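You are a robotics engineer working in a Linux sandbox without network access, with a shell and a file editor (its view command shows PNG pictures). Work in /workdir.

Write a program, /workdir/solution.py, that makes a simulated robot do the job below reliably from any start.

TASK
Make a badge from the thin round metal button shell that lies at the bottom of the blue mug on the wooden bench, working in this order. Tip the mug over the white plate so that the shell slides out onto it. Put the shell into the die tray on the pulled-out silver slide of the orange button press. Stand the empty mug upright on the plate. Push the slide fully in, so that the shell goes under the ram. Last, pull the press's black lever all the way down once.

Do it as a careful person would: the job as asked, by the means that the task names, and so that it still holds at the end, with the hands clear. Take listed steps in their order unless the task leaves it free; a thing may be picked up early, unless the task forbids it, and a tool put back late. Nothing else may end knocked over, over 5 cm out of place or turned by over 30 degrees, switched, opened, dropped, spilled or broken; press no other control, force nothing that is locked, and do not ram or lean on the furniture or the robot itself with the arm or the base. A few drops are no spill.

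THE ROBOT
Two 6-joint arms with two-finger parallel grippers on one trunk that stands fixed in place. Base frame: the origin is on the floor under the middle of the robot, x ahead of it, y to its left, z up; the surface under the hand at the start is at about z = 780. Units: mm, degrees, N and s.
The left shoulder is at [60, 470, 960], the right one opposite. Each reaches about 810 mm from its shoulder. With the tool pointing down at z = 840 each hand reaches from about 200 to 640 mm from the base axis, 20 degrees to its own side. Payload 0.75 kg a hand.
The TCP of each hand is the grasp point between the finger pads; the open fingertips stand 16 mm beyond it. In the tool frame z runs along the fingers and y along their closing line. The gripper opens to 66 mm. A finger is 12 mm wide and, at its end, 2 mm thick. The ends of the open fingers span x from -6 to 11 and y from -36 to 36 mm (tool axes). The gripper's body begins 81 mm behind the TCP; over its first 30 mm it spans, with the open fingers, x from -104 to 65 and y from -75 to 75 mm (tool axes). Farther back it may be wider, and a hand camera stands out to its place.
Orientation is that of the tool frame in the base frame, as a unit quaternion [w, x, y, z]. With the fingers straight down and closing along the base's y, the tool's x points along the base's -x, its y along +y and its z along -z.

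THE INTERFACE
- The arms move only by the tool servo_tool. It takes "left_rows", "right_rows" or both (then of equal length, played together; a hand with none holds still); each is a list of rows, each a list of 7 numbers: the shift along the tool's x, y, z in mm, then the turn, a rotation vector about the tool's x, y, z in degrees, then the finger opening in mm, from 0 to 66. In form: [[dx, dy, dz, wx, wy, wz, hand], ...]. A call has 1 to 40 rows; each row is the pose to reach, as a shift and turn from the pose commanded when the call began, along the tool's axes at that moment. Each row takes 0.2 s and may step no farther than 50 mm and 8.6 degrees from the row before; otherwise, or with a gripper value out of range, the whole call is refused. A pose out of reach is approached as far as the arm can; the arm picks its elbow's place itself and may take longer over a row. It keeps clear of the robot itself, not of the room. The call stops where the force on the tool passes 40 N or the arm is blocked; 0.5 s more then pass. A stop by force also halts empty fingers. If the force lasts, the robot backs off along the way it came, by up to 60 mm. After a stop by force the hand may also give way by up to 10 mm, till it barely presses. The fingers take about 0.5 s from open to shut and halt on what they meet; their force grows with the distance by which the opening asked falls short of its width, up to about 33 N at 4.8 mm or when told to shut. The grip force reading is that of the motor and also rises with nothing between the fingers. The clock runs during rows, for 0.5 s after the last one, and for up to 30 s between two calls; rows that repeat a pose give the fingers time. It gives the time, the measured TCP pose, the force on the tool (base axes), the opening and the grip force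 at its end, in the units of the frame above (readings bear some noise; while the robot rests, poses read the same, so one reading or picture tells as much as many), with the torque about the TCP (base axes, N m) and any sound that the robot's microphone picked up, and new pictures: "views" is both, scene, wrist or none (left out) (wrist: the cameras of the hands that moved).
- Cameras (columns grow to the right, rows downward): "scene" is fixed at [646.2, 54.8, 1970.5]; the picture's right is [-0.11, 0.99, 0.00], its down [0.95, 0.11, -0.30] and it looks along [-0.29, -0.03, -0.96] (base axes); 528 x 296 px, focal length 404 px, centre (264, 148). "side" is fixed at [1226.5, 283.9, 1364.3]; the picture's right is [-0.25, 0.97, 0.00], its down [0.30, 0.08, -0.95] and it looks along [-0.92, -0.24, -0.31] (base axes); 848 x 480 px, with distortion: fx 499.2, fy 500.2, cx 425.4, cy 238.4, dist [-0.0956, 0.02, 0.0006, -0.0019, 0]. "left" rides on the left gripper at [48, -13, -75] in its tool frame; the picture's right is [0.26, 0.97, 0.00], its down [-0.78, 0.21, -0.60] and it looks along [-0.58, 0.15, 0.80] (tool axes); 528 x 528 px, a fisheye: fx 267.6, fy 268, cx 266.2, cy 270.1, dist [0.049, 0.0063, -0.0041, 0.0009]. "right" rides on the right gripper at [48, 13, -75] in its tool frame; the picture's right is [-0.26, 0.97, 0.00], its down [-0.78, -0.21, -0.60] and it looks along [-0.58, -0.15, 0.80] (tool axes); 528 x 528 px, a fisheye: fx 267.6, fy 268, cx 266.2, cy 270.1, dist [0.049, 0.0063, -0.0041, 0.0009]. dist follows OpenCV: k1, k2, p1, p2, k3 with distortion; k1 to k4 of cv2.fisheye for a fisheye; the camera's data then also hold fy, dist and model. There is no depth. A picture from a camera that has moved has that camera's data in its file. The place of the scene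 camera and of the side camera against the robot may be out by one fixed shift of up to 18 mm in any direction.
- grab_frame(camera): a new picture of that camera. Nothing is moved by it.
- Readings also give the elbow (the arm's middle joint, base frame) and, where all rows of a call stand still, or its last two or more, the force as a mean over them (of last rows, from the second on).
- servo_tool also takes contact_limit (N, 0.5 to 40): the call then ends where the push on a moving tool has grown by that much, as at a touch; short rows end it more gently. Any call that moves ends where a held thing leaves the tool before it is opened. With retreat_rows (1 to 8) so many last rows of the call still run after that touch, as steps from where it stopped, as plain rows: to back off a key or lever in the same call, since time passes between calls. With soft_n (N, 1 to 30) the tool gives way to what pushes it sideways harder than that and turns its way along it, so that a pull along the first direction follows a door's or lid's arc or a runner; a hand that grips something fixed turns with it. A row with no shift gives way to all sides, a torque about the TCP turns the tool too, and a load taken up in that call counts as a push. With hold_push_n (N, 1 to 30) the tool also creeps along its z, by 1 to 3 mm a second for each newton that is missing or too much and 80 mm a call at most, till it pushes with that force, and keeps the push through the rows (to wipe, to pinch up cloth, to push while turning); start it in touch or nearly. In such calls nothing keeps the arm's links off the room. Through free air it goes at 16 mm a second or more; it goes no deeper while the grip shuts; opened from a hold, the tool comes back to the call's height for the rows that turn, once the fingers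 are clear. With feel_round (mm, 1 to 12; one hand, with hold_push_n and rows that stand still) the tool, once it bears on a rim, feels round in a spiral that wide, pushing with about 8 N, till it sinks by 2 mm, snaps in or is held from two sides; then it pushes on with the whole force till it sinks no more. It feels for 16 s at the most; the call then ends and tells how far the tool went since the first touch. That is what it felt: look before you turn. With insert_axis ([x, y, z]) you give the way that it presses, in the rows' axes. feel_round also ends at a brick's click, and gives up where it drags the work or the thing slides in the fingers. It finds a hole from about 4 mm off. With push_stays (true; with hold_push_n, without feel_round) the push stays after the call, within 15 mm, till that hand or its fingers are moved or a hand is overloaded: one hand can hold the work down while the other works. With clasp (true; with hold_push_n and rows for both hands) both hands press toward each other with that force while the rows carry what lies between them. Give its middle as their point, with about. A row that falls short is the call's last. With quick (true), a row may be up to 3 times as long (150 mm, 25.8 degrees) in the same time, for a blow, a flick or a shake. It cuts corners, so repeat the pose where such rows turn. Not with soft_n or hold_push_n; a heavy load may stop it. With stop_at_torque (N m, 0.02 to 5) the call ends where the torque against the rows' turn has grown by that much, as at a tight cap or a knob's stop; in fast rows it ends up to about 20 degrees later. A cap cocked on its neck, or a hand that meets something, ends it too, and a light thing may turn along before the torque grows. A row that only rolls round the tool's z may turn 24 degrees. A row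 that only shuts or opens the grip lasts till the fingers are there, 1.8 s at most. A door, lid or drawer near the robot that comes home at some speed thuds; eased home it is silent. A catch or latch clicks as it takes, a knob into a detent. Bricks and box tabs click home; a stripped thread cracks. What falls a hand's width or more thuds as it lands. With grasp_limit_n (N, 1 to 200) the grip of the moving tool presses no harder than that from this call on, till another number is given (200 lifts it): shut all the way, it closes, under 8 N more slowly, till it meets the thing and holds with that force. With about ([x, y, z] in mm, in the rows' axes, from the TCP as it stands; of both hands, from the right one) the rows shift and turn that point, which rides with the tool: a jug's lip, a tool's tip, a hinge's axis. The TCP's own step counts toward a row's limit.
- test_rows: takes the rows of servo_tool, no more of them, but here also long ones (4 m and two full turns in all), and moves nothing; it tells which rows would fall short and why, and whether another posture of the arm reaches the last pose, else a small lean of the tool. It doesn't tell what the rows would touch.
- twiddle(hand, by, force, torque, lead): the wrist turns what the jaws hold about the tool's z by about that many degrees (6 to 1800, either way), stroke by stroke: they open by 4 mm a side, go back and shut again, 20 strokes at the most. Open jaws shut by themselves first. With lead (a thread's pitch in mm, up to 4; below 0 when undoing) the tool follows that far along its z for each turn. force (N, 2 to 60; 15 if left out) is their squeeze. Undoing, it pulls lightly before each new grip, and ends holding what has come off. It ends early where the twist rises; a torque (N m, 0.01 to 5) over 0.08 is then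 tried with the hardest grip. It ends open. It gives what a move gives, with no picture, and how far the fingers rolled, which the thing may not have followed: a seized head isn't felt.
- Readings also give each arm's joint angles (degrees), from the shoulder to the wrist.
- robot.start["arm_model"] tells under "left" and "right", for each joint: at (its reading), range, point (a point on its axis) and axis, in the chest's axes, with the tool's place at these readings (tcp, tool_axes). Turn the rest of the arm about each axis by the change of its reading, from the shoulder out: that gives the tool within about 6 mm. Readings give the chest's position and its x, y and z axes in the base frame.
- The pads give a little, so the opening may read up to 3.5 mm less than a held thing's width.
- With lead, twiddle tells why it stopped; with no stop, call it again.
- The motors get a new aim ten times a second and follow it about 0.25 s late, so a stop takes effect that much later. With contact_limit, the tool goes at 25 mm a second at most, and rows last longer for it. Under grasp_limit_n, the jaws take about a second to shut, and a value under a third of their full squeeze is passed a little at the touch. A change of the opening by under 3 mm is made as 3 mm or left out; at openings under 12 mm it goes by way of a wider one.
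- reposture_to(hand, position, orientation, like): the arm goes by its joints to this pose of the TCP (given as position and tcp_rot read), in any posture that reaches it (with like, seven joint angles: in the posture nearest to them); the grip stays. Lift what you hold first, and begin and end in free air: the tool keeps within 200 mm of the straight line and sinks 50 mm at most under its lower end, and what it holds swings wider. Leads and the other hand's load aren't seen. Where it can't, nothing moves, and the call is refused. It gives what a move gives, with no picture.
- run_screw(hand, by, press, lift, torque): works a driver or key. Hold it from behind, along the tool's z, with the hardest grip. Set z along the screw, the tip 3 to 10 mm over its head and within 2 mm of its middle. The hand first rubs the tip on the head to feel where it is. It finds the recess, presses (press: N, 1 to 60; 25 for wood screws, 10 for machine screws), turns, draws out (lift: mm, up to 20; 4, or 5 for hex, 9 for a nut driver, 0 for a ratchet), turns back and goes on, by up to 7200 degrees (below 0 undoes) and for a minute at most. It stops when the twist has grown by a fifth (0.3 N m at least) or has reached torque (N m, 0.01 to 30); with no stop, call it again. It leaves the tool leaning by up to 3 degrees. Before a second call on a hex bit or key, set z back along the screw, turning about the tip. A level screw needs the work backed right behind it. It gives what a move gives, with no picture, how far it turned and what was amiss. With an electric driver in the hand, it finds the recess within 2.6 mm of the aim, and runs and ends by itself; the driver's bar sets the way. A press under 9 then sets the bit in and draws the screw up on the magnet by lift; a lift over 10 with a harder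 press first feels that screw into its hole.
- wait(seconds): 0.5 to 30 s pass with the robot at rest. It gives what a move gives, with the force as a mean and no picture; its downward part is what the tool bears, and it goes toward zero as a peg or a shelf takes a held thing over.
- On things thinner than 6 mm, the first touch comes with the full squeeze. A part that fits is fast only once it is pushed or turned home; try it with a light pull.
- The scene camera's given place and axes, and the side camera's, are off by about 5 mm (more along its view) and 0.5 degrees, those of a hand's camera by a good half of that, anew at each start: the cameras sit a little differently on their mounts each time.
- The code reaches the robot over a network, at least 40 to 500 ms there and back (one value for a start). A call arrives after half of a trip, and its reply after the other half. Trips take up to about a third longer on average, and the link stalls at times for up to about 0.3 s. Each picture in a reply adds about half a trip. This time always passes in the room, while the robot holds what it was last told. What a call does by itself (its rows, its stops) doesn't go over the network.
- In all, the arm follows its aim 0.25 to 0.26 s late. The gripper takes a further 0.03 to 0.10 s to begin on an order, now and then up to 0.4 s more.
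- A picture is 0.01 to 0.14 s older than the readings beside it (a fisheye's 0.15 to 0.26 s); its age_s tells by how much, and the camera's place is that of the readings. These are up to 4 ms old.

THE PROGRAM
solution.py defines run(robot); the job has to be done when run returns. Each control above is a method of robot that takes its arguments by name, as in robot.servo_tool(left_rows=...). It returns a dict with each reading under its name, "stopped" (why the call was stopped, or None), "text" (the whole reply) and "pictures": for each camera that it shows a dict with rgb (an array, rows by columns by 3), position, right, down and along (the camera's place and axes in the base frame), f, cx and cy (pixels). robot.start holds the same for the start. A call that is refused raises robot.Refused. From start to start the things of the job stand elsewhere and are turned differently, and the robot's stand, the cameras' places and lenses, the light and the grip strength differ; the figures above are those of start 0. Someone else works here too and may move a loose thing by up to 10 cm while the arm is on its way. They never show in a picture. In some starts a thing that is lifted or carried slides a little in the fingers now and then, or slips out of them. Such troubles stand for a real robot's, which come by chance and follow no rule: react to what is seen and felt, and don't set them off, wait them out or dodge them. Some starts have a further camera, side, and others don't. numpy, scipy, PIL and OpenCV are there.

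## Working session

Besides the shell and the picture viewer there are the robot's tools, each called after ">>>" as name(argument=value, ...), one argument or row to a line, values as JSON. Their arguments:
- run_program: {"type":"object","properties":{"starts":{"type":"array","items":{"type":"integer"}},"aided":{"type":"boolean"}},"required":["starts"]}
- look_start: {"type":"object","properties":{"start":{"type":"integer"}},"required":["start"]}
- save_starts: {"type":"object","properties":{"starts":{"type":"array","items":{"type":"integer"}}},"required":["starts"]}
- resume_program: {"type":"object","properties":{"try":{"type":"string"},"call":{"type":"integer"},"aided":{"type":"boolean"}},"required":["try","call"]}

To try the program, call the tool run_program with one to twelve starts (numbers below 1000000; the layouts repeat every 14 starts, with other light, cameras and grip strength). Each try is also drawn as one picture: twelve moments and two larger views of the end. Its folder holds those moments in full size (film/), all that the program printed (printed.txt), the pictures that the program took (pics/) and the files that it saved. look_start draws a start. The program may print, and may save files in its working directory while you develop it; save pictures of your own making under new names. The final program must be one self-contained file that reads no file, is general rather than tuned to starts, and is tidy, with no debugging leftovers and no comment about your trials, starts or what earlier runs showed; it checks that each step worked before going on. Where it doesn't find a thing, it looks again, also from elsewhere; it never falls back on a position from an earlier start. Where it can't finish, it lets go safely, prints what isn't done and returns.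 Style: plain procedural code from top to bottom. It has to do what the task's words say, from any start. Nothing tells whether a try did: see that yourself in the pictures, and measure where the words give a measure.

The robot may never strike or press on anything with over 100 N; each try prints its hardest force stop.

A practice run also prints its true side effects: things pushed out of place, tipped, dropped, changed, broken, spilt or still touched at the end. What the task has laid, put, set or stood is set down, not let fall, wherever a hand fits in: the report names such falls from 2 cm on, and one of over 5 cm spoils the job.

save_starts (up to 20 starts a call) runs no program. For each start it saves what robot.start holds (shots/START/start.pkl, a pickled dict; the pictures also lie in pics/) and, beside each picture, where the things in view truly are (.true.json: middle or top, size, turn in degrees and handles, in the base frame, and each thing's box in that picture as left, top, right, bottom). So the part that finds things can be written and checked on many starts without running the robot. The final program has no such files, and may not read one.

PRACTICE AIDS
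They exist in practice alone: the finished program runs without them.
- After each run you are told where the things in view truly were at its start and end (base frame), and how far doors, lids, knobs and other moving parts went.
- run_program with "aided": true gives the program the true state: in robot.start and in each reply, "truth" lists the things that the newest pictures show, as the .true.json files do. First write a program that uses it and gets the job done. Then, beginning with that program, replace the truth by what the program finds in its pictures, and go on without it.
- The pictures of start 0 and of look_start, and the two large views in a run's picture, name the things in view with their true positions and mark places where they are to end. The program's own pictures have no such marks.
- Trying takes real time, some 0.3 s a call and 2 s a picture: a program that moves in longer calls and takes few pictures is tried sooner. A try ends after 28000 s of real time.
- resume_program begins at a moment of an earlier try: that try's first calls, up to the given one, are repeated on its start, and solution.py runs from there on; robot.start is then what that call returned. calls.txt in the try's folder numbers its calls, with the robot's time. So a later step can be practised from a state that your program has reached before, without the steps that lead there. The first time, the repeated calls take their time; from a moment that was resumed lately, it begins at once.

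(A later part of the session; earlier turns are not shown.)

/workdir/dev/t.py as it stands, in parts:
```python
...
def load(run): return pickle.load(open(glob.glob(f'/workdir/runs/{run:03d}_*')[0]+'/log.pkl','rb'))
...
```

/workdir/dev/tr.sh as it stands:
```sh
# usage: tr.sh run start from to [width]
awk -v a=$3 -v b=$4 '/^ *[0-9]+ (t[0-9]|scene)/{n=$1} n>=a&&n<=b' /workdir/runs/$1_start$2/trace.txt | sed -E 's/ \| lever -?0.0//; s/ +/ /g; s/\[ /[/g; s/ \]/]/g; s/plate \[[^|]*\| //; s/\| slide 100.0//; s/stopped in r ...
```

>>> run_program(
  starts=[0,1,2,4,5,7,8,10],
  aided=true,
)

```text
start 0: the program ran to its end; ended at 280 s after 154 calls; force stops 1, the hardest at 40 N; side effects: none; picture: runs/019_start0/film.png
truly, at the start (base frame, mm): mug middle [470.0, 248.0, 827.0], turned 90.0 degrees; dinner plate middle [422.0, 12.0, 792.0], turned -3.0 degrees; button shell middle [470.0, 230.0, 790.0], turned 90.0 degrees; button press die slide inside top [550.0, -250.0, 807.0], turned -90.0 degrees; button press die slide middle [541.0, -250.0, 808.0], slid to 100.0 (shut 0.0, open 100.0); button press lever middle [632.0, -250.0, 1065.0], turned to -0.0 degrees (shut 0.0, open 48.0)
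truly, at the end (base frame, mm): mug middle [429.0, 25.0, 834.0], turned 79.0 degrees; dinner plate middle [422.0, 12.0, 792.0], turned -3.0 degrees; button shell middle [652.0, -249.0, 810.0], turned -55.0 degrees; button press die slide inside top [650.0, -250.0, 807.0], turned -90.0 degrees; button press die slide middle [641.0, -250.0, 808.0], slid to 0.1 (shut 0.0, open 100.0); button press lever middle [632.0, -250.0, 1065.0], turned to -0.0 degrees (shut 0.0, open 48.0); pencil middle [611.0, 214.0, 783.0], turned -52.0 degrees; button press ram middle [650.0, -250.0, 874.0], slid to 0.0 (shut 0.0, open 35.0); pencil middle [643.0, 214.0, 783.0], turned 89.0 degrees; button press middle [625.0, -250.0, 875.0], turned -90.0 degrees; cupboard key middle [630.0, 357.0, 782.0], turned 180.0 degrees; pencil middle [682.0, 214.0, 783.0], turned 95.0 degrees; pencil middle [713.0, 214.0, 783.0], turned 82.0 degrees; pocket calculator middle [660.0, 440.0, 785.0], turned -86.0 degrees; block eraser middle [620.0, -420.0, 785.0], turned 100.0 degrees
truly, parts that move: button press die slide slides from 0 (shut) to 100 (open) mm: 100 at the start, -0 to 100 on the way, 0.1 at the end; button press lever turns from 0 (shut) to 48 (open) degrees: -0 at the start, -0 to 43.9 on the way, -0 at the end; button press ram slides from 0 (shut) to 35 (open) mm: 0 at the start, 0 to 30.5 on the way, 0 at the end; label printer power button slides from 0 (shut) to 3 (open) mm: -0 at the start, -0 to -0 on the way, -0 at the end; electric pencil sharpener shavings drawer slides from 0 (shut) to 55 (open) mm: 0 at the start, 0 to 0 on the way, 0 at the end
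fault plate_moved
The badge is pressed.

start 1: the program ran to its end; ended at 280 s after 156 calls; force stops 0; side effects: none; picture: runs/019_start1/film.png
truly, at the start (base frame, mm): mug middle [520.0, 248.0, 827.0], turned 90.0 degrees; dinner plate middle [480.0, 9.0, 792.0], turned 93.0 degrees; button shell middle [520.0, 230.0, 790.0], turned 90.0 degrees; button press die slide inside top [600.0, -250.0, 807.0], turned -90.0 degrees; button press die slide middle [591.0, -250.0, 808.0], slid to 100.0 (shut 0.0, open 100.0); button press lever middle [682.0, -250.0, 1065.0], turned to -0.0 degrees (shut 0.0, open 48.0)
truly, at the end (base frame, mm): mug middle [483.0, 27.0, 834.0], turned 67.0 degrees; dinner plate middle [481.0, 9.0, 792.0], turned 93.0 degrees; button shell middle [701.0, -247.0, 810.0], turned -147.0 degrees; button press die slide inside top [700.0, -250.0, 807.0], turned -90.0 degrees; button press die slide middle [691.0, -250.0, 808.0], slid to 0.0 (shut 0.0, open 100.0); button press lever middle [682.0, -250.0, 1065.0], turned to -0.0 degrees (shut 0.0, open 48.0); pencil middle [661.0, 214.0, 783.0], turned -52.0 degrees; button press ram middle [700.0, -250.0, 874.0], slid to 0.0 (shut 0.0, open 35.0); pencil middle [693.0, 214.0, 783.0], turned 89.0 degrees; button press middle [675.0, -250.0, 875.0], turned -90.0 degrees; cupboard key middle [680.0, 357.0, 782.0], turned 180.0 degrees; pencil middle [732.0, 214.0, 783.0], turned 95.0 degrees; pencil middle [763.0, 214.0, 783.0], turned 82.0 degrees; pocket calculator middle [710.0, 440.0, 785.0], turned -86.0 degrees; block eraser middle [670.0, -420.0, 785.0], turned 100.0 degrees
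truly, parts that move: button press die slide slides from 0 (shut) to 100 (open) mm: 100 at the start, -0 to 100 on the way, 0 at the end; button press lever turns from 0 (shut) to 48 (open) degrees: -0 at the start, -0 to 43.9 on the way, -0 at the end; button press ram slides from 0 (shut) to 35 (open) mm: 0 at the start, 0 to 30.5 on the way, 0 at the end; label printer power button slides from 0 (shut) to 3 (open) mm: -0 at the start, -0 to -0 on the way, -0 at the end; electric pencil sharpener shavings drawer slides from 0 (shut) to 55 (open) mm: 0 at the start, 0 to 0 on the way, 0 at the end
fault mug_late
The badge is pressed.

start 2: the program ran to its end; ended at 335 s after 167 calls; force stops 2, the hardest at 40 N; side effects: none; picture: runs/019_start2/film.png
truly, at the start (base frame, mm): mug middle [520.0, 198.0, 827.0], turned 90.0 degrees; dinner plate middle [459.0, -63.0, 792.0], turned -82.0 degrees; button shell middle [520.0, 180.0, 790.0], turned 90.0 degrees; button press die slide inside top [600.0, -300.0, 807.0], turned -90.0 degrees; button press die slide middle [591.0, -300.0, 808.0], slid to 100.0 (shut 0.0, open 100.0); button press lever middle [682.0, -300.0, 1065.0], turned to -0.0 degrees (shut 0.0, open 48.0)
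truly, at the end (base frame, mm): mug middle [455.0, -52.0, 834.0], turned 60.0 degrees; dinner plate middle [459.0, -63.0, 792.0], turned -82.0 degrees; button shell middle [703.0, -298.0, 810.0], turned 1.0 degrees; button press die slide inside top [700.0, -300.0, 807.0], turned -90.0 degrees; button press die slide middle [691.0, -300.0, 808.0], slid to 0.0 (shut 0.0, open 100.0); button press lever middle [682.0, -300.0, 1065.0], turned to -0.0 degrees (shut 0.0, open 48.0); pencil middle [661.0, 164.0, 783.0], turned -52.0 degrees; button press ram middle [700.0, -300.0, 874.0], slid to 0.0 (shut 0.0, open 35.0); pencil middle [693.0, 164.0, 783.0], turned 89.0 degrees; button press middle [675.0, -300.0, 875.0], turned -90.0 degrees; cupboard key middle [680.0, 307.0, 782.0], turned 180.0 degrees; pencil middle [732.0, 164.0, 783.0], turned 95.0 degrees; pencil middle [763.0, 164.0, 783.0], turned 82.0 degrees; block eraser middle [670.0, -470.0, 785.0], turned 100.0 degrees
truly, parts that move: button press die slide slides from 0 (shut) to 100 (open) mm: 100 at the start, -0 to 100 on the way, 0 at the end; button press lever turns from 0 (shut) to 48 (open) degrees: -0 at the start, -0 to 43.9 on the way, -0 at the end; button press ram slides from 0 (shut) to 35 (open) mm: 0 at the start, 0 to 30.5 on the way, 0 at the end; label printer print button slides from 0 (shut) to 3 (open) mm: -0 at the start, -0 to -0 on the way, -0 at the end; electric pencil sharpener shavings drawer slides from 0 (shut) to 55 (open) mm: 0 at the start, 0 to 0 on the way, 0 at the end
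fault regrasp
The badge is pressed.

start 4: the program ran to its end; ended at 235 s after 123 calls; force stops 1, the hardest at 40 N; side effects: none; picture: runs/019_start4/film.png
truly, at the start (base frame, mm): mug middle [520.0, 298.0, 827.0], turned 90.0 degrees; dinner plate middle [461.0, 37.0, 792.0], turned 177.0 degrees; button shell middle [520.0, 280.0, 790.0], turned 90.0 degrees; button press die slide inside top [600.0, -200.0, 807.0], turned -90.0 degrees; button press die slide middle [591.0, -200.0, 808.0], slid to 100.0 (shut 0.0, open 100.0); button press lever middle [682.0, -200.0, 1065.0], turned to -0.0 degrees (shut 0.0, open 48.0)
truly, at the end (base frame, mm): mug middle [462.0, 45.0, 834.0], turned 54.0 degrees; dinner plate middle [461.0, 37.0, 792.0], turned 176.0 degrees; button shell middle [702.0, -198.0, 810.0], turned -54.0 degrees; button press die slide inside top [700.0, -200.0, 807.0], turned -90.0 degrees; button press die slide middle [691.0, -200.0, 808.0], slid to 0.0 (shut 0.0, open 100.0); button press lever middle [682.0, -200.0, 1065.0], turned to -0.0 degrees (shut 0.0, open 48.0); button press ram middle [700.0, -200.0, 874.0], slid to 0.0 (shut 0.0, open 35.0); pencil middle [661.0, 264.0, 783.0], turned -52.0 degrees; button press middle [675.0, -200.0, 875.0], turned -90.0 degrees; pencil middle [693.0, 264.0, 783.0], turned 89.0 degrees; cupboard key middle [680.0, 407.0, 782.0], turned 180.0 degrees; pencil middle [732.0, 264.0, 783.0], turned 95.0 degrees; pencil middle [763.0, 264.0, 783.0], turned 82.0 degrees; block eraser middle [670.0, -370.0, 785.0], turned 100.0 degrees
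truly, parts that move: button press die slide slides from 0 (shut) to 100 (open) mm: 100 at the start, -0 to 100 on the way, 0 at the end; button press lever turns from 0 (shut) to 48 (open) degrees: -0 at the start, -0 to 43.9 on the way, -0 at the end; button press ram slides from 0 (shut) to 35 (open) mm: 0 at the start, 0 to 30.4 on the way, 0 at the end; label printer power button slides from 0 (shut) to 3 (open) mm: -0 at the start, -0 to -0 on the way, -0 at the end; electric pencil sharpener shavings drawer slides from 0 (shut) to 55 (open) mm: 0 at the start, 0 to 0 on the way, 0 at the end
fault mug_moved
The badge is pressed.

start 5: the program ran to its end; ended at 430 s after 187 calls; force stops 2, the hardest at 40 N; side effects: none; picture: runs/019_start5/film.png
truly, at the start (base frame, mm): mug middle [470.0, 248.0, 827.0], turned 90.0 degrees; dinner plate middle [430.0, -12.0, 792.0], turned -84.0 degrees; button shell middle [470.0, 230.0, 790.0], turned 90.0 degrees; button press die slide inside top [550.0, -250.0, 807.0], turned -90.0 degrees; button press die slide middle [541.0, -250.0, 808.0], slid to 100.0 (shut 0.0, open 100.0); button press lever middle [632.0, -250.0, 1065.0], turned to -0.0 degrees (shut 0.0, open 48.0)
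truly, at the end (base frame, mm): mug middle [435.0, 2.0, 834.0], turned 66.0 degrees; dinner plate middle [430.0, -12.0, 792.0], turned -84.0 degrees; button shell middle [649.0, -250.0, 810.0], turned -146.0 degrees; button press die slide inside top [650.0, -250.0, 807.0], turned -90.0 degrees; button press die slide middle [641.0, -250.0, 808.0], slid to 0.0 (shut 0.0, open 100.0); button press lever middle [632.0, -250.0, 1065.0], turned to -0.0 degrees (shut 0.0, open 48.0); pencil middle [611.0, 214.0, 783.0], turned -52.0 degrees; button press ram middle [650.0, -250.0, 874.0], slid to 0.0 (shut 0.0, open 35.0); pencil middle [643.0, 214.0, 783.0], turned 89.0 degrees; button press middle [625.0, -250.0, 875.0], turned -90.0 degrees; pencil middle [682.0, 214.0, 783.0], turned 95.0 degrees; cupboard key middle [630.0, 357.0, 782.0], turned 180.0 degrees; pencil middle [713.0, 214.0, 783.0], turned 82.0 degrees; block eraser middle [620.0, -420.0, 785.0], turned 100.0 degrees
truly, parts that move: button press die slide slides from 0 (shut) to 100 (open) mm: 100 at the start, -0 to 100 on the way, 0 at the end; button press lever turns from 0 (shut) to 48 (open) degrees: -0 at the start, -0 to 43.9 on the way, -0 at the end; button press ram slides from 0 (shut) to 35 (open) mm: 0 at the start, 0 to 30.5 on the way, 0 at the end; label printer power button slides from 0 (shut) to 3 (open) mm: -0 at the start, -0 to -0 on the way, -0 at the end; label printer print button slides from 0 (shut) to 3 (open) mm: -0 at the start, -0 to -0 on the way, -0 at the end; electric pencil sharpener shavings drawer slides from 0 (shut) to 55 (open) mm: 0 at the start, 0 to 0 on the way, 0 at the end
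fault shell_press
The badge is pressed.

start 7: the program ran to its end; ended at 148 s after 73 calls; force stops 0; side effects: none; picture: runs/019_start7/film.png
truly, at the start (base frame, mm): mug middle [520.0, 298.0, 827.0], turned 90.0 degrees; dinner plate middle [506.0, 74.0, 792.0], turned -89.0 degrees; button shell middle [520.0, 280.0, 790.0], turned 90.0 degrees; button press die slide inside top [600.0, -200.0, 807.0], turned -90.0 degrees; button press die slide middle [591.0, -200.0, 808.0], slid to 100.0 (shut 0.0, open 100.0); button press lever middle [682.0, -200.0, 1065.0], turned to -0.0 degrees (shut 0.0, open 48.0)
truly, at the end (base frame, mm): mug middle [519.0, 292.0, 827.0], turned 99.0 degrees; dinner plate middle [506.0, 74.0, 792.0], turned -89.0 degrees; button shell middle [522.0, 275.0, 790.0], turned 99.0 degrees; button press die slide inside top [600.0, -200.0, 807.0], turned -90.0 degrees; button press die slide middle [591.0, -200.0, 808.0], slid to 100.0 (shut 0.0, open 100.0); button press lever middle [682.0, -200.0, 1065.0], turned to -0.0 degrees (shut 0.0, open 48.0); pencil middle [661.0, 264.0, 783.0], turned -52.0 degrees; cupboard key middle [680.0, 407.0, 782.0], turned 180.0 degrees; pencil middle [693.0, 264.0, 783.0], turned 89.0 degrees; pocket calculator middle [710.0, 490.0, 785.0], turned -86.0 degrees; pencil middle [732.0, 264.0, 783.0], turned 95.0 degrees; pencil middle [763.0, 264.0, 783.0], turned 82.0 degrees
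truly, parts that move: button press die slide slides from 0 (shut) to 100 (open) mm: 100 at the start, 100 to 100 on the way, 100 at the end; button press lever turns from 0 (shut) to 48 (open) degrees: -0 at the start, -0 to -0 on the way, -0 at the end; button press ram slides from 0 (shut) to 35 (open) mm: 0 at the start, 0 to 0 on the way, 0 at the end; label printer power button slides from 0 (shut) to 3 (open) mm: -0 at the start, -0 to -0 on the way, -0 at the end; electric pencil sharpener shavings drawer slides from 0 (shut) to 55 (open) mm: 0 at the start, 0 to 0 on the way, 0 at the end
fault no_pour
Stopped: the right arm can't get to where it has to. Not done: tip the shell onto the plate, put it into the die tray, stand the mug on the plate, push the slide in, pull the lever down.

start 8: the program ran to its end; ended at 155 s after 90 calls; force stops 4, the hardest at 40 N; side effects: none; picture: runs/019_start8/film.png
truly, at the start (base frame, mm): mug middle [470.0, 198.0, 827.0], turned 90.0 degrees; dinner plate middle [421.0, -66.0, 792.0], turned 172.0 degrees; button shell middle [470.0, 180.0, 790.0], turned 90.0 degrees; button press die slide inside top [550.0, -300.0, 807.0], turned -90.0 degrees; button press die slide middle [541.0, -300.0, 808.0], slid to 100.0 (shut 0.0, open 100.0); button press lever middle [632.0, -300.0, 1065.0], turned to -0.0 degrees (shut 0.0, open 48.0)
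truly, at the end (base frame, mm): mug middle [476.0, 199.0, 827.0], turned 84.0 degrees; dinner plate middle [421.0, -65.0, 792.0], turned 172.0 degrees; button shell middle [469.0, -184.0, 808.0], turned -154.0 degrees; button press die slide inside top [551.0, -302.0, 807.0], turned -89.0 degrees; button press die slide middle [541.0, -302.0, 808.0], slid to 100.0 (shut 0.0, open 100.0); button press lever middle [632.0, -301.0, 1065.0], turned to -0.0 degrees (shut 0.0, open 48.0); button press ram middle [651.0, -301.0, 874.0], slid to 0.0 (shut 0.0, open 35.0); button press middle [626.0, -301.0, 875.0], turned -89.0 degrees; block eraser middle [620.0, -470.0, 785.0], turned 100.0 degrees; block eraser middle [685.0, -480.0, 785.0], turned 82.0 degrees; highlighter middle [720.0, -128.0, 787.0], turned 96.0 degrees; pencil middle [611.0, 164.0, 783.0], turned -52.0 degrees; cupboard key middle [630.0, 307.0, 782.0], turned 180.0 degrees; pencil middle [643.0, 164.0, 783.0], turned 89.0 degrees; pocket calculator middle [660.0, 390.0, 785.0], turned -86.0 degrees; electric pencil sharpener shavings drawer middle [833.0, -30.0, 808.0], slid to 0.0 (shut 0.0, open 55.0)
truly, parts that move: button press die slide slides from 0 (shut) to 100 (open) mm: 100 at the start, 100 to 100 on the way, 100 at the end; button press lever turns from 0 (shut) to 48 (open) degrees: -0 at the start, -0 to -0 on the way, -0 at the end; button press ram slides from 0 (shut) to 35 (open) mm: 0 at the start, 0 to 0 on the way, 0 at the end; label printer power button slides from 0 (shut) to 3 (open) mm: -0 at the start, -0 to -0 on the way, -0 at the end; electric pencil sharpener shavings drawer slides from 0 (shut) to 55 (open) mm: 0 at the start, 0 to 0 on the way, 0 at the end
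fault shell_bench
Stopped: something is in the right arm's way. Not done: put it into the die tray, stand the mug on the plate, push the slide in, pull the lever down.

start 10: the program ran to its end; ended at 119 s after 75 calls; force stops 4, the hardest at 40 N; side effects: mug tipped; mug is still touched; mug does not stay where it was left; picture: runs/019_start10/film.png
truly, at the start (base frame, mm): mug middle [570.0, 248.0, 827.0], turned 90.0 degrees; dinner plate middle [543.0, -7.0, 792.0], turned -97.0 degrees; button shell middle [570.0, 230.0, 790.0], turned 90.0 degrees; button press die slide inside top [650.0, -250.0, 807.0], turned -90.0 degrees; button press die slide middle [641.0, -250.0, 808.0], slid to 100.0 (shut 0.0, open 100.0); button press lever middle [732.0, -250.0, 1065.0], turned to -0.0 degrees (shut 0.0, open 48.0)
truly, at the end (base frame, mm): mug middle [490.0, -10.0, 898.0], turned -79.0 degrees; dinner plate middle [543.0, -7.0, 792.0], turned -97.0 degrees; button shell middle [528.0, -30.0, 790.0], turned -140.0 degrees; button press die slide inside top [650.0, -250.0, 807.0], turned -90.0 degrees; button press die slide middle [641.0, -250.0, 808.0], slid to 100.0 (shut 0.0, open 100.0); button press lever middle [732.0, -250.0, 1065.0], turned to -0.0 degrees (shut 0.0, open 48.0); button press ram middle [750.0, -250.0, 874.0], slid to 0.0 (shut 0.0, open 35.0); button press middle [725.0, -250.0, 875.0], turned -90.0 degrees; block eraser middle [720.0, -420.0, 785.0], turned 100.0 degrees; block eraser middle [785.0, -430.0, 785.0], turned 82.0 degrees; glue stick middle [750.0, -500.0, 818.0], turned 90.0 degrees; glue stick middle [720.0, -550.0, 818.0], turned 90.0 degrees; highlighter middle [820.0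, -78.0, 787.0], turned 96.0 degrees; pencil middle [711.0, 214.0, 783.0], turned -52.0 degrees; crayon box middle [730.0, -660.0, 828.0], turned -94.0 degrees; pencil middle [743.0, 214.0, 783.0], turned 89.0 degrees
truly, parts that move: button press die slide slides from 0 (shut) to 100 (open) mm: 100 at the start, 100 to 100 on the way, 100 at the end; button press lever turns from 0 (shut) to 48 (open) degrees: -0 at the start, -0 to -0 on the way, -0 at the end; button press ram slides from 0 (shut) to 35 (open) mm: 0 at the start, 0 to 0 on the way, 0 at the end; electric pencil sharpener shavings drawer slides from 0 (shut) to 55 (open) mm: 0 at the start, 0 to 0 on the way, 0 at the end; label printer power button slides from 0 (shut) to 3 (open) mm: -0 at the start, -0 to -0 on the way, -0 at the end
fault mug_drop
Stopped: something is in the left arm's way. Not done: tip the shell onto the plate, put it into the die tray, stand the mug on the plate, push the slide in, pull the lever down.
```

```bash
cd /workdir && sh dev/tr.sh 019 7 26 80 150 | grep -v TRUE; echo; sh dev/tr.sh 019 8 52 92 170
```

```text
 26 t52 l carry_mug/move [512 347 883] err [0.6 -0.2 5.2] 0d g9.2 F[12 -8 -12] q[26 18 131 46 -38 -12] 
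 27 t54 r seek/move [545 -254 934] err [-1.8 -3.4 -5.6] 1d g65.9 F[16 5 -4] q[19 19 95 25 36 -43] 
 28 t57 r travel/move [452 2 963] err [0.4 1.6 -6.7] 0d g65.9 F[-18 -21 -6] q[50 42 46 0 72 0] 
 29 t58 r seek/look [452 2 963] g65.9 F[-16 -20 -5] q[50 42 46 0 72 0] 
 fit shell s0.03 m0.00 [508.8 69.4 789.5] n[0. 0.] yaw 0
 fit shell s0.29 m0.23 [342.9 58. 786.1] n[1. -1.] yaw -1
 30 t60 r travel/move [392 93 971] err [-0.5 1. 1.] 1d g65.9 F[-14 -24 -5] q[60 45 42 0 63 -1] 
 31 t61 r seek/look [392 93 971] g65.9 F[-12 -23 -5] q[60 45 42 0 63 -1] 
 fit shell s0.06 m0.00 [438.8 169.4 789.5] n[0. 0.] yaw 0
 fit shell s0.29 m0.17 [534.9 289.4 788.3] n[6. 6.] yaw -1
 32 t64 r travel/move [499 77 969] err [-4. 1. -0.8] 1d g65.9 F[-18 -22 -3] q[51 53 32 1 55 0] 
 33 t64 r seek/look [499 77 969] g65.9 F[-18 -21 -2] q[51 53 32 1 55 0] 
 fit shell s0.04 m0.00 [578.8 169.4 789.5] n[0. 0.] yaw 0
 fit shell s0.30 m0.15 [520.3 291.7 790.2] n[3. 7.] yaw 0
 34 t67 r travel/move [484 -110 963] err [-3. -1.6 -7.1] 1d g65.9 F[15 14 -1] q[40 28 70 0 62 0] 
 35 t68 r seek/look [484 -110 963] g65.9 F[15 13 0] q[40 28 70 0 63 0] 
 fit shell s0.01 m0.15 [594.9 -61.8 792.2] n[-1. -2.] yaw -0
 fit shell s0.39 m0.35 [560.1 -206.8 787.3] n[18. 7.] yaw -3
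 36 t71 r travel/move [381 -99 973] err [0.6 -0.5 3.4] 0d g65.9 F[13 13 2] q[49 14 90 0 55 0] 
 37 t72 r seek/look [381 -99 973] g65.9 F[12 13 1] q[49 14 90 0 55 0] 
 fit shell s0.10 m0.12 [407.3 -46.8 788.2] n[2. 2.] yaw -0
 fit shell s0.36 m0.31 [581.3 -145.2 784.6] n[-2. -18.] yaw -1
 38 scene tip_shell_out/find_shell
 fit shell s0.60 m0.60 [288.7 -68.4 789.5] n[0. -0.] yaw 0
 39 t76 r travel/move [244 -147 975] err [0.1 0.1 5.5] 1d g65.9 F[8 12 0] q[60 -7 117 0 49 0] 
 40 t77 r seek/look [244 -147 975] g65.9 F[7 11 0] q[60 -7 118 0 49 0] 
 fit shell s0.23 m0.25 [285.5 -96.8 799.7] n[-3. -3.] yaw 2
 fit shell s0.41 m0.35 [431.3 -60. 789.1] n[5. 3.] yaw 0
 41 t80 r travel/move [193 -52 974] err [1.6 2.6 3.7] 0d g65.9 F[-3 -13 -3] q[72 5 103 0 52 0] 
 42 t81 r seek/look [193 -51 974] g65.9 F[-3 -11 -3] q[72 5 103 0 52 0] 
 fit shell s0.20 m0.16 [206.6 24.8 795.4] n[-4. -2.] yaw 1
 fit shell s0.32 m0.27 [259.3 -53.5 796.1] n[2. 1.] yaw -0
 43 t84 r travel/move [311 -47 968] err [-1.4 -1.5 -2.4] 0d g65.9 F[-8 -13 -4] q[59 15 90 0 55 0] 
 44 t85 r seek/look [311 -47 968] g65.9 F[-8 -12 -3] q[59 15 90 0 55 0] 
 fit shell s0.16 m0.16 [348. 45.6 795.6] n[3. -2.] yaw 2
 fit shell s0.27 m0.12 [350.2 34.1 795.6] n[2. -1.] yaw 2
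 45 t88 r travel/move [296 -231 969] err [0.6 1.3 -0.7] 1d g65.9 F[8 10 2] q[45 -14 125 0 48 0] 
 46 t89 r seek/look [296 -231 969] g65.9 F[7 9 2] q[45 -14 125 0 48 0] 
 fit shell s0.02 m0.09 [356.7 -170.1 794.1] n[1. -2.] yaw -0
 fit shell s0.47 m0.22 [402. -42. 794.4] n[4. 7.] yaw -0
 47 t92 r travel/move [177 -250 972] err [-0.2 -2.3 1.9] 0d g65.9 F[7 10 0] q[62 -32 139 0 53 0] 
 48 t93 r seek/look [176 -251 972] g65.9 F[7 8 0] q[62 -32 139 0 53 0] 
 fit shell s0.25 m0.40 [209.2 -196. 809.1] n[-8. -3.] yaw 1
 fit shell s0.33 m0.40 [209.2 -196. 809.1] n[-8. -3.] yaw 1
 49 t98 r tip_shell_out/move [75 -384 970] err [18.4 26.6 0.] 7d g65.9 F[-1 8 5] q[113 -66 151 -14 88 54] ['right hand out of reach, approached as far
 50 t101 r tip_shell_out/move [87 -375 966] err [30.5 36. -4.1] 8d g65.9 F[-4 5 6] q[103 -67 153 -14 83 48] 
 51 t105 r tip_shell_out/move [87 -376 967] err [30.9 34.8 -3.3] 8d g65.9 F[-4 4 6] q[102 -67 152 -14 83 48] 
 52 t108 r tip_shell_out/move [89 -375 965] err [32.2 36. -4.5] 7d g65.9 F[-3 4 6] q[100 -67 153 -13 82 45] 
 53 t110 l let_go/move [512 347 923] err [-0.4 0.2 -0.] 0d g9.2 F[-2 -1 -15] q[26 11 130 54 -33 -22] 
 54 t112 l carry_mug/move [511 347 881] err [-0.6 -0.2 3.1] 1d g9.2 F[1 -1 2] q[26 18 131 45 -39 -10] 
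 55 t113 l set_mug_down/move [513 347 851] err [1.2 0.5 0.7] 0d g9.2 F[-10 6 5] q[26 24 130 41 -42 -6] 
 56 t116 l let_go/set_mug_down [513 348 831] err [1.7 0.7 1.4] 1d g9.2 F[-9 5 8] q[26 28 130 39 -45 -2] 
 57 t118 l set_mug_down/lower [514 347 831] err [2.6 -0.1 4.8] 1d g9.2 F[-8 7 9] q[26 28 130 38 -45 -1] 
 58 t119 l set_mug_down/lower [515 345 831] err [3.2 -2. 8.7] 1d g9.2 F[-7 7 12] q[26 28 130 38 -46 -1] 
 59 t121 l set_mug_down/lower [515 345 830] err [3.5 -2.1 12.3] 2d g9.2 F[-9 7 16] q[26 29 130 38 -47 -1] 
 60 t122 l set_mug_down/relax [515 345 830] g9.2 F[2 1 -4] q[26 29 130 38 -47 -1] 
 61 t124 l set_mug_down/release_mug [515 347 831] err [0.7 -1.3 1.6] 0d g26.3 F[5 -2 -2] q[26 29 130 37 -47 0] 
 62 t127 l set_mug_down/release_mug [487 347 842] err [-0.2 0.1 0.1] 0d g26.3 F[10 -5 -11] q[29 25 135 40 -49 0] 
 63 t128 l release_mug/move [456 345 857] err [0.1 -0.3 0.6] 0d g50.0 F[10 -5 -11] q[33 19 141 45 -50 -1] 
 64 t129 l set_mug_down/look [456 345 857] g50.0 F[9 -6 -11] q[33 19 141 45 -50 -1] 
 fit mug s0.99 m0.87 [526.4 273.7 780.5] n[-1. -0.] yaw 98
 65 t132 l set_mug_down/move [429 343 891] err [-0.1 -0. 1.2] 0d g50.0 F[10 -7 -11] q[36 9 146 53 -47 -8] 
 66 t134 l set_mug_down/move [427 343 951] err [-1.5 -0. 0.7] 0d g50.0 F[10 -7 -6] q[39 1 147 54 -53 -26] 
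 67 t135 l let_go/set_grip [427 343 951] g65.9 F[7 -3 -6] q[39 1 147 54 -54 -26] 
 68 t137 l let_go/move [370 339 969] err [1.6 0.2 1.9] 0d g65.9 F[9 -8 -6] q[50 -9 154 68 -57 -34] 
 69 t138 r let_go/set_grip [88 -375 964] g65.9 F[-1 3 0] q[100 -67 153 -13 82 46] 
 70 t141 r let_go/move [96 -357 1025] err [18.4 33.5 4.] 4d g65.9 F[3 -7 -9] q[93 -58 139 -12 88 36] 
 71 t143 r let_go/move [102 -363 1016] err [24.9 27.1 -4.9] 3d g65.9 F[-2 5 6] q[86 -61 141 -10 86 29] 
 72 t145 r let_go/move [103 -364 1015] err [25.7 26.5 -6.5] 3d g65.9 F[-1 8 5] q[86 -61 142 -10 86 29] 
 73 t148 r let_go/move [104 -364 1013] err [26.1 25.9 -8.6] 3d g65.9 F[3 8 4] q[86 -60 142 -10 86 29] 

 52 t94 r take_shell/lower [408 -75 806] err [0.6 -0.6 5.9] 0d g66.0 F[-3 1 10] q[53 31 104 -46 15 61] 
 53 t96 r take_shell/set_grip [410 -76 806] g54.1 F[-4 -7 9] q[52 31 104 -45 15 60] 
 54 t98 r take_shell/move [409 -76 850] err [-0.8 0.3 -1.3] 0d g54.1 F[1 2 -10] q[52 26 104 -32 20 46] 
 55 scene load_press
 TRUE mug [496, 200, 890] y92 t13 z835 | shell [411, -71, 834] y-155 t180 z830 
 fit press s0.64 m0.70 [546. -293.1 807.] n[-0. 1.] yaw 0
 FAULT at lay_shell
 56 t101 r f/move [472 -206 872] err [-0.5 0.6 3.2] 0d g54.1 F[14 9 -6] q[32 17 113 3 14 -5] 
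 57 t102 r _drop/set_grip [472 -206 872] g66.0 F[12 8 -4] q[32 17 113 4 14 -5] 
 58 t103 r f/_drop [472 -207 872] g66.0 F[12 9 -5] q[32 17 113 4 14 -5] 
 59 t106 r lay_shell/move [525 -313 889] err [0.8 1. 5.1] 1d g0.0 F[-13 0 2] q[11 17 110 45 28 -71] 
 60 t107 r seek/move [513 -324 942] err [0.8 1.9 2.] 1d g65.8 F[1 2 -9] q[9 10 109 39 35 -64] 
 61 t110 r travel/move [412 -350 972] err [0.7 1.1 2.4] 0d g65.8 F[14 3 -1] q[19 -7 118 0 49 0] 
 62 t111 r seek/look [412 -350 972] g65.8 F[13 4 -2] q[19 -7 118 0 49 0] 
 TRUE mug [496, 200, 891] y92 t13 z836 | shell [469, -184, 808] y-154 t172 z801 
 fit shell s0.40 m0.79 [519.2 -295.9 790.6] n[38. 3.] yaw 1
 63 t115 r take_shell/move [564 -294 864] err [5. 1.9 23.4] 5d g65.8 F[-11 -3 1] q[10 48 57 26 85 -35] STOP12 passed its limit 
 64 t116 r move/set_grip [563 -294 864] g65.8 F[-11 -4 1] q[10 48 57 26 85 -35] 
 65 t117 r take_shell/move [565 -296 863] err [6.5 -0.1 21.7] 4d g65.8 F[3 -4 17] q[10 47 58 24 83 -34] 
 66 t118 r take_shell/move [565 -297 863] err [6.5 -1. 22.] 4d g65.8 F[-12 -3 1] q[10 47 57 24 83 -34] STOP3 passed its limit 
 67 t119 r move/set_grip [565 -297 863] g65.8 F[-6 -3 1] q[10 47 57 24 83 -34] 
 68 t121 l let_go/move [495 251 922] err [-2.7 -0.1 -11.1] 2d g7.8 F[-2 -1 -14] q[40 15 123 71 -38 -41] 
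 69 t122 l let_go/move [499 253 934] err [0.6 1.7 0.6] 0d g7.8 F[0 -1 -12] q[40 14 122 71 -38 -41] 
 70 t124 l carry_mug/move [494 252 877] err [-2.8 -0.6 -10.1] 1d g7.8 F[2 -2 4] q[40 22 124 62 -41 -29] 
 71 t125 l carry_mug/move [498 252 888] err [0.6 -0.1 0.6] 0d g7.7 F[-2 0 -13] q[40 21 124 62 -41 -29] 
 72 t126 l set_mug_down/move [496 249 860] err [-1.4 -3. 0.5] 1d g7.7 F[4 -2 5] q[40 26 124 57 -43 -23] 
 73 t128 l set_mug_down/move [498 254 859] err [0.6 1.3 -0.3] 0d g7.7 F[-11 8 4] q[40 26 124 57 -43 -23] 
 74 t132 l let_go/set_mug_down [480 253 840] err [4. 1.3 5.8] 2d g7.5 F[6 -2 6] q[42 28 127 54 -48 -15] 
 75 t134 l set_mug_down/lower [479 252 839] err [3.3 0.6 8.4] 2d g7.5 F[0 4 11] q[42 29 127 54 -48 -14] 
 76 t135 l set_mug_down/lower [481 251 835] err [4.8 -0. 9.2] 3d g7.7 F[-8 12 15] q[42 29 126 54 -49 -13] 
 77 t136 l set_mug_down/relax [481 251 835] g7.7 F[1 2 6] q[42 29 126 54 -49 -13] 
 78 t137 l set_mug_down/release_mug [480 254 834] err [-0.7 -1.3 -1.1] 0d g25.8 F[8 -9 -8] q[42 29 127 52 -49 -12] 
 79 t140 l set_mug_down/release_mug [450 256 842] err [-2.8 1. -5.2] 1d g25.7 F[10 -7 -12] q[45 26 132 56 -50 -12] 
 80 t141 l release_mug/move [419 256 857] err [-2.7 1. -5.] 1d g49.6 F[9 -8 -12] q[50 21 137 61 -51 -13] 
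 81 t142 l set_mug_down/look [419 257 857] g49.6 F[6 -6 -11] q[50 21 137 61 -52 -13] 
 TRUE mug [476, 199, 827] y84 t0 z780 | shell [469, -184, 808] y-154 t172 z801 
 fit mug s0.86 m0.92 [472.6 182.9 779.8] n[2. -2.] yaw 86
 82 t144 l set_mug_down/move [391 257 890] err [-0.1 0.1 0.1] 0d g49.6 F[6 -8 -12] q[54 12 140 70 -51 -20] 
 83 t145 l set_mug_down/move [392 257 950] err [1.1 0.4 0.1] 0d g49.6 F[8 -11 -9] q[56 6 141 69 -59 -32] 
 84 t146 l let_go/set_grip [392 258 951] g65.6 F[7 -8 -10] q[56 5 141 69 -59 -32] 
 85 t149 l let_go/move [335 257 969] err [0.2 -0.8 2.9] 1d g65.6 F[7 -11 -9] q[69 -2 146 81 -65 -36] 
 86 t150 r let_go/set_grip [565 -297 863] g65.8 F[-5 -2 1] q[10 47 57 23 83 -34] 
 87 t151 r let_go/move [563 -313 883] err [-12.5 6. -34.9] 4d g65.8 F[20 2 0] q[9 48 53 22 91 -30] STOP6 passed its limit 
 88 t152 r move/set_grip [563 -312 883] g65.8 F[17 3 1] q[9 48 53 22 90 -30] 
 89 t154 r let_go/move [558 -309 896] err [-17.9 10. -22.3] 5d g65.8 F[4 -1 3] q[9 47 51 23 94 -31] STOP5 passed its limit 
 90 t155 r move/set_grip [559 -309 895] g65.8 F[9 1 3] q[9 47 51 24 93 -31] 
```

```bash
cd /workdir && sh dev/tr.sh 019 10 16 80 190
```

```text
 16 t30 l take_mug/set_grip [573 299 833] g9.7 F[-9 3 5] q[20 32 117 8 -31 4] 
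 17 t32 l take_mug/move [570 300 848] err [-2.5 0.6 -12.6] 2d g9.0 F[15 -5 -15] q[20 29 117 9 -27 3] 
 18 t33 l take_mug/move [572 300 860] err [-0.7 1.3 -1.] 0d g9.0 F[13 -4 -16] q[20 27 117 10 -27 3] 
 19 t34 l measure_mug/look [572 300 860] g9.0 F[12 -4 -15] q[20 27 117 10 -27 3] 
 TRUE mug [563, 251, 855] y79 t8 z802 | shell [553, 233, 819] y79 t8 z811 
 fit mug s0.00 m0.79 [555.1 231.5 807.1] n[4. -0.] yaw 82 tcp [70. -3. 53.] up [-52. -8. -23.]
 20 scene take_mug/align_scene
 TRUE mug [563, 251, 855] y79 t8 z802 | shell [553, 233, 819] y79 t8 z811 
 fit mug s0.61 m0.63 [569.2 240.7 807.2] n[4. -0.] yaw 82
 FAULT at bring_over_plate
 21 t35 l _drop/set_grip [572 301 864] g39.8 F[8 -4 -11] q[20 27 117 9 -27 4] 
 22 t36 l new/_drop [572 301 864] g39.8 F[10 -3 -12] q[20 27 117 9 -27 4] 
 23 scene bring_over_plate/find_plate
 TRUE mug [572, 255, 838] y64 t15 z774 | shell [568, 247, 798] y69 t15 z784 
 fit plate s1.00 m1.00 [539.8 -8.3 780.6] n[0. -0.] yaw 0
 24 t38 l carry_mug/move [574 299 896] err [1.4 -1.4 7.3] 1d g0.0 F[-2 1 -11] q[20 22 117 10 -23 3] 
 25 t40 l tip_shell_out/release_mug [575 302 897] err [0.6 -0.9 1.9] 1d g26.0 F[12 -4 -9] q[19 22 117 8 -23 4] 
 26 t42 l tip_shell_out/release_mug [551 311 916] err [1.8 1.1 6.8] 1d g26.0 F[14 -7 -8] q[19 16 123 7 -23 5] 
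 27 t43 l release_mug/move [519 319 933] err [0.2 0.7 7.9] 1d g50.0 F[15 -3 -6] q[20 9 130 9 -23 3] 
 28 t46 l seek/travel [488 269 964] g50.0 F[-15 8 -4] q[25 12 95 0 54 0] 
 29 t46 l seek/look [488 269 964] g65.9 F[-12 6 -2] q[25 12 95 0 54 0] 
 TRUE mug [577, 262, 827] y50 t0 z780 | shell [569, 244, 790] y55 t0 z787 
 fit mug s0.51 m0.73 [561.2 244.8 782.3] n[-0. 1.] yaw 49
 CAL [560.7 245.1 781.5] n[-0. 1.] yaw 49 d[-0. 0.8 -0.7 0. 2. -0.7]
 30 t50 l come_up_to_mug/travel [580 342 967] g65.9 F[3 -2 5] q[-5 26 105 -78 -61 48] 
 31 t52 l come_up_to_mug/move [562 374 878] err [2.8 1.3 -1.] 0d g50.0 F[1 0 5] q[-7 30 107 -92 -53 61] 
 32 t52 l come_up_to_mug/look [562 374 878] g50.0 F[0 0 6] q[-7 30 107 -92 -53 61] 
 TRUE mug [577, 262, 827] y50 t0 z780 | shell [569, 244, 790] y55 t0 z787 
 fit mug s0.99 m0.88 [560.2 245.2 779.4] n[1. -1.] yaw 50
 CAL [560.1 245.3 779.7] n[1. -1.] yaw 50 d[-0. 0.7 -0.6 0. 2. -0.8]
 33 t54 l come_up_to_mug/move [579 342 863] err [1. 0.2 1.3] 1d g50.0 F[-15 1 5] q[-2 33 104 -89 -46 61] 
 34 t55 l come_up_to_mug/look [579 341 863] g50.0 F[-14 1 5] q[-2 33 104 -89 -46 61] 
 TRUE mug [577, 262, 827] y50 t0 z780 | shell [569, 244, 790] y55 t0 z787 
 fit mug s0.98 m0.86 [560.3 244.9 778.8] n[0. -0.] yaw 48
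 CAL [560.1 245. 779.2] n[0. -0.] yaw 48 d[-0. 0.6 -0.6 0.1 2. -0.8]
 35 t57 l take_mug/move [596 316 847] err [-0.2 -0.9 2.] 0d g26.0 F[-16 1 6] q[1 38 98 -88 -47 62] 
 36 t58 l take_mug/move [593 317 842] err [-2.6 -0.1 -2.7] 0d g26.0 F[5 1 6] q[1 38 99 -87 -47 61] 
 37 t59 l take_mug/move [596 317 845] err [-0. -0.2 -0.2] 0d g26.0 F[-16 0 5] q[1 38 98 -88 -47 62] 
 38 t61 l tip_shell_out/take_mug [609 298 831] err [0. 0.3 -0.7] 0d g26.0 F[-16 1 6] q[3 42 94 -86 -45 62] 
 39 t62 l take_mug/set_grip [609 296 831] g9.2 F[-11 2 5] q[3 42 94 -86 -45 62] 
 40 t64 l take_mug/move [606 297 846] err [-3.2 0.2 -13.3] 1d g8.5 F[18 -2 -15] q[3 40 94 -90 -45 65] 
 41 t65 l take_mug/move [609 297 858] err [-0.6 1. -0.6] 0d g8.5 F[19 0 -14] q[3 38 95 -89 -45 66] 
 42 t66 l measure_mug/look [608 297 859] g8.5 F[17 0 -12] q[3 38 95 -89 -45 66] 
 TRUE mug [572, 269, 856] y40 t10 z802 | shell [550, 261, 820] y44 t10 z812 
 fit mug s0.00 m0.79 [546.8 263.4 809.4] n[7. -8.] yaw 39 tcp [69. -3. 51.] up [-54. -9. -18.]
 43 scene take_mug/align_scene
 TRUE mug [572, 269, 856] y40 t10 z802 | shell [550, 261, 821] y44 t10 z812 
 fit mug s0.53 m0.55 [548.8 266.2 809.4] n[7. -8.] yaw 39
 44 scene bring_over_plate/find_plate
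 TRUE mug [572, 269, 856] y40 t10 z802 | shell [550, 261, 821] y44 t10 z812 
 fit plate s1.00 m1.00 [537.8 -11.1 780.6] n[0. -0.] yaw 0
 45 t69 l carry_mug/move [608 297 888] err [-0.8 -0.6 -1.] 0d g8.4 F[6 0 -13] q[3 35 95 -93 -45 72] 
 46 t74 l carry_mug/move [559 57 880] err [-2. 1.2 -8.5] 1d g7.8 F[-13 15 3] q[48 42 83 82 -29 -56] 
 47 t76 l carry_mug/move [560 53 883] err [-1.3 -2.1 -5.5] 1d g7.8 F[-1 1 -13] q[48 42 83 82 -29 -56] 
 48 t76 l measure_mug/look [560 53 884] g7.8 F[-1 0 -12] q[48 42 83 82 -29 -56] 
 TRUE mug [542, 6, 885] y70 t13 z828 | shell [525, -12, 850] y74 t13 z840 
 fit mug s0.00 m0.71 [522.2 -8.1 835.6] n[11. -3.] yaw 69 tcp [70. -4. 51.] up [-55. -9. -15.]
 49 scene bring_over_plate/find_plate
 TRUE mug [542, 6, 885] y70 t13 z828 | shell [525, -12, 850] y74 t13 z840 
 fit plate s0.95 m0.96 [538.4 -11.6 780.5] n[0. -0.] yaw 0
 50 t81 l pour/move [593 31 888] err [-1.9 0.2 -4.6] 1d g7.8 F[-17 12 2] q[37 47 80 -20 -24 26] 
 51 t85 l tip_shell_out/pour [612 7 952] err [0.9 2.1 2.3] 1d g7.8 F[3 -3 3] q[38 45 70 -31 -13 -46] 
 52 t86 l pour/move [610 5 947] err [-0.7 0.5 -2.8] 1d g7.8 F[-16 17 2] q[38 46 70 -32 -13 -46] 
 53 t87 l measure_mug/look [610 5 947] g7.8 F[-16 16 1] q[38 46 70 -32 -13 -46] 
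 TRUE mug [605, 23, 902] y-29 t81 z829 | shell [630, 45, 874] y-34 t81 z838 
 fit mug s0.00 m0.66 [623.9 56.6 878.6] n[-46. -33.] yaw -37 tcp [70. -3. 51.] up [-56. -8. -11.]
 54 t90 l tip_shell_out/pour [589 -26 931] err [1.3 -0.4 -1.1] 0d g7.8 F[3 -3 2] q[42 48 68 -11 -13 -86] 
 55 t90 l pour/move [588 -26 928] err [-0.1 0.1 -4.1] 1d g7.8 F[22 -20 -11] q[43 48 69 -11 -13 -87] 
 56 t93 l tip_shell_out/pour [559 -50 916] err [0.4 0.3 0.8] 0d g7.8 F[3 -1 2] q[47 49 70 5 -15 -121] 
 57 t94 l pour/move [557 -51 916] err [-0.9 -0.5 0.8] 0d g7.8 F[4 -2 4] q[47 49 71 7 -16 -123] 
 58 t97 l tip_shell_out/pour [522 -71 897] err [0.1 0.3 0.7] 1d g7.8 F[5 -2 3] q[51 50 74 16 -20 -155] 
 59 t98 l pour/move [522 -72 898] err [0.1 -1. 1.6] 0d g7.8 F[-14 19 3] q[51 50 73 17 -20 -157] 
 60 t98 l measure_mug/look [522 -72 898] g7.8 F[-15 17 2] q[51 50 73 18 -20 -157] 
 TRUE mug [557, -31, 884] y-127 t141 z804 | shell [528, -30, 790] y-140 t180 z786 
 fit mug s0.00 m0.74 [580.5 -7.5 911.3] n[-32. -8.] yaw -121 tcp [71. -5. 52.] up [-56. -9. -5.]
 61 t100 l pour/move [516 -68 886] err [2.4 -0.1 -58.] 3d g7.8 F[-4 5 1] q[51 49 75 20 -18 -159] STOP4 passed its limit a 
 62 t101 l move/set_grip [517 -68 887] g7.8 F[-4 4 0] q[51 49 75 20 -18 -159] 
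 63 t102 l pour/move [518 -68 902] err [3.7 -0.5 -42.4] 1d g7.8 F[-2 3 -1] q[51 48 75 21 -18 -159] STOP5 passed its limit a 
 64 t103 l move/set_grip [518 -68 902] g7.8 F[-2 2 -1] q[51 48 75 21 -18 -159] 
 65 t105 l let_go/move [518 -67 909] err [0. 0.6 -32.8] 2d g7.8 F[3 -3 1] q[51 47 74 26 -15 -165] STOP6 passed its limit a 
 66 t106 l move/set_grip [518 -67 909] g7.8 F[3 -3 0] q[51 47 74 26 -15 -166] 
 67 t108 l let_go/move [518 -66 922] err [-0.1 1.7 -19.7] 1d g7.8 F[-4 4 -2] q[51 45 75 28 -15 -167] STOP4 passed its limit a 
 68 t109 l move/set_grip [518 -66 922] g7.8 F[-2 1 0] q[51 45 75 27 -15 -167] 
 69 t110 l let_go/lower [518 -68 926] err [0.3 -1.7 8.5] 1d g7.8 F[1 -2 -1] q[51 45 75 25 -16 -164] 
 70 t111 l let_go/set_grip [517 -69 926] g24.4 F[3 -4 -1] q[52 45 75 25 -16 -164] 
 71 t113 l let_go/move [476 -30 969] err [-0. -1.7 27.6] 3d g24.4 F[15 -18 -10] q[53 32 93 19 -24 -158] 
 72 t115 l let_go/move [475 -29 960] err [-0.3 -0.5 18.5] 2d g24.4 F[-2 3 2] q[53 33 93 20 -23 -158] 
 73 t116 l let_go/move [476 -28 939] err [-0.1 0.2 -2.8] 2d g24.4 F[-3 2 1] q[52 34 93 19 -23 -159] 
 74 t117 r let_go/set_grip [610 -285 884] g65.9 F[-2 -1 -1] q[12 33 83 32 39 -54] 
 75 t119 r let_go/move [587 -313 927] err [0. -2.6 -5.5] 1d g65.9 F[19 5 -4] q[9 25 87 30 44 -54] 
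```

```bash
cd /workdir && python - <<'E'
import pickle
L=pickle.load(open('runs/019_start10/log2.pkl','rb'))
for w,r,c in L:
    if c.get('n') in (59,61,63,65): print(c['n'],w,r['text'][:900],'\n')
E
sed -n 58,66p runs/019_start10/calls.txt | cut -c1-400; ls runs/019_start10/film
```

```text
59 pour/move t: 97.6
left_position: [523.4, -70.8, 907.7]
left_tcp_rot: [0.42, 0.775, -0.039, 0.47]
left_contact_force: [-14.3, 18.9, 2.6]
left_moment: [-0.39, -0.23, 0.04]
left_finger_gap: 7.8
left_finger_force: 24.3
left_joint angles: [51.2, 49.1, 0.0, 73.8, 17.4, -22.0, -156.0]
left_elbow: [227.1, 262.9, 1111.1]
right_position: [613.4, -288.3, 886.3]
right_tcp_rot: [0.289, -0.388, 0.868, 0.113]
right_contact_force: [-0.9, 0.7, 1.4]
right_moment: [-0.02, -0.01, -0.04]
right_finger_gap: 65.9
right_finger_force: 0.1
right_joint angles: [11.8, 32.6, 0.0, 83.6, 32.8, 37.1, -58.3]
right_elbow: [268.1, -426.9, 1179.8]
left joints allow a turn about the tool's z of: [20.0, -330.0]
chest position: [-0.1, -0.1, 960.0]
chest axes: [[1.0, 0.0, -0.0001], [0.0, 1.0, 0.0], [0.0001, 0.0, 1.0]] 

61 pour/move t: 100.0
left_position: [517.9, -66.7, 896.2]
left_tcp_rot: [0.406, 0.791, -0.038, 0.456]
left_contact_force: [-4.0, 4.9, 1.4]
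left_moment: [0.11, 0.44, -0.09]
left_finger_gap: 7.8
left_finger_force: 24.9
left_joint angles: [51.4, 48.5, 0.0, 75.4, 20.0, -20.3, -158.1]
left_elbow: [225.0, 262.9, 1114.1]
right_position: [613.4, -288.4, 886.2]
right_tcp_rot: [0.289, -0.388, 0.868, 0.113]
right_contact_force: [-4.6, -1.8, -1.9]
right_moment: [0.07, -0.31, -0.17]
right_finger_gap: 65.9
right_finger_force: 0.0
right_joint angles: [11.8, 32.7, 0.0, 83.6, 32.7, 37.1, -58.3]
right_elbow: [268.1, -426.9, 1179.8]
left joints allow a turn about the tool's z of: [10.0, -330.0]
chest position: [-0.1, -0.1, 960.0]
chest axes: [[1.0, 0.0, -0.0001], [0.0, 1.0, 0.0], [0.0001, 0.0, 1.0]]
stops so far: 1, the hardest at 40 N
stopped in row 4 (left hand): the force on the tool passed its limit at 40 N (the r 

63 pour/move t: 102.4
left_position: [519.1, -66.9, 911.8]
left_tcp_rot: [0.412, 0.784, -0.035, 0.463]
left_contact_force: [-2.0, 2.6, -0.8]
left_moment: [-0.16, -0.12, 0.01]
left_finger_gap: 7.8
left_finger_force: 25.1
left_joint angles: [51.5, 47.2, 0.0, 75.4, 21.0, -20.4, -159.0]
left_elbow: [221.8, 265.9, 1120.0]
right_position: [613.5, -288.4, 886.4]
right_tcp_rot: [0.289, -0.389, 0.868, 0.113]
right_contact_force: [-3.4, -0.8, -0.5]
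right_moment: [0.02, -0.24, -0.17]
right_finger_gap: 65.9
right_finger_force: 0.1
right_joint angles: [11.7, 32.7, 0.0, 83.6, 32.7, 37.2, -58.3]
right_elbow: [268.1, -426.9, 1179.8]
left joints allow a turn about the tool's z of: [10.0, -330.0]
chest position: [-0.1, -0.1, 960.0]
chest axes: [[1.0, 0.0, -0.0001], [0.0, 1.0, 0.0], [0.0001, 0.0, 1.0]]
stops so far: 2, the hardest at 40 N
stopped in row 5 (left hand): the force on the tool passed its limit at 40 N (the 

65 let_go/move t: 105.1
left_position: [519.6, -65.9, 918.5]
left_tcp_rot: [0.399, 0.794, -0.038, 0.457]
left_contact_force: [3.4, -3.3, 0.9]
left_moment: [0.06, 0.44, -0.09]
left_finger_gap: 7.8
left_finger_force: 25.1
left_joint angles: [51.5, 46.0, 0.0, 74.9, 26.1, -17.1, -164.7]
left_elbow: [219.9, 268.8, 1125.0]
right_position: [613.6, -288.5, 886.5]
right_tcp_rot: [0.289, -0.389, 0.868, 0.113]
right_contact_force: [-2.7, -0.2, -0.8]
right_moment: [0.02, -0.18, -0.2]
right_finger_gap: 65.9
right_finger_force: 0.1
right_joint angles: [11.7, 32.7, 0.0, 83.6, 32.7, 37.2, -58.3]
right_elbow: [268.1, -426.9, 1179.8]
left joints allow a turn about the tool's z of: [10.0, -340.0]
chest position: [-0.1, -0.1, 960.0]
chest axes: [[1.0, 0.0, -0.0001], [0.0, 1.0, 0.0], [0.0001, 0.0, 1.0]]
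stops so far: 3, the hardest at 40 N
stopped in row 6 (left hand): the force on the tool passed its limit at 40 N (the re 

58 96.7 s servo_tool
59 97.6 s servo_tool
60 98.4 s servo_tool
61 100.0 s servo_tool
62 100.9 s servo_tool
63 102.4 s servo_tool
64 103.3 s servo_tool
65 105.1 s servo_tool
66 106.0 s servo_tool
00_0s.png
01_8s.png
02_20s.png
03_32s.png
04_36s.png
05_50s.png
06_67s.png
07_74s.png
08_85s.png
09_97s.png
10_109s.png
11_119s.png
```

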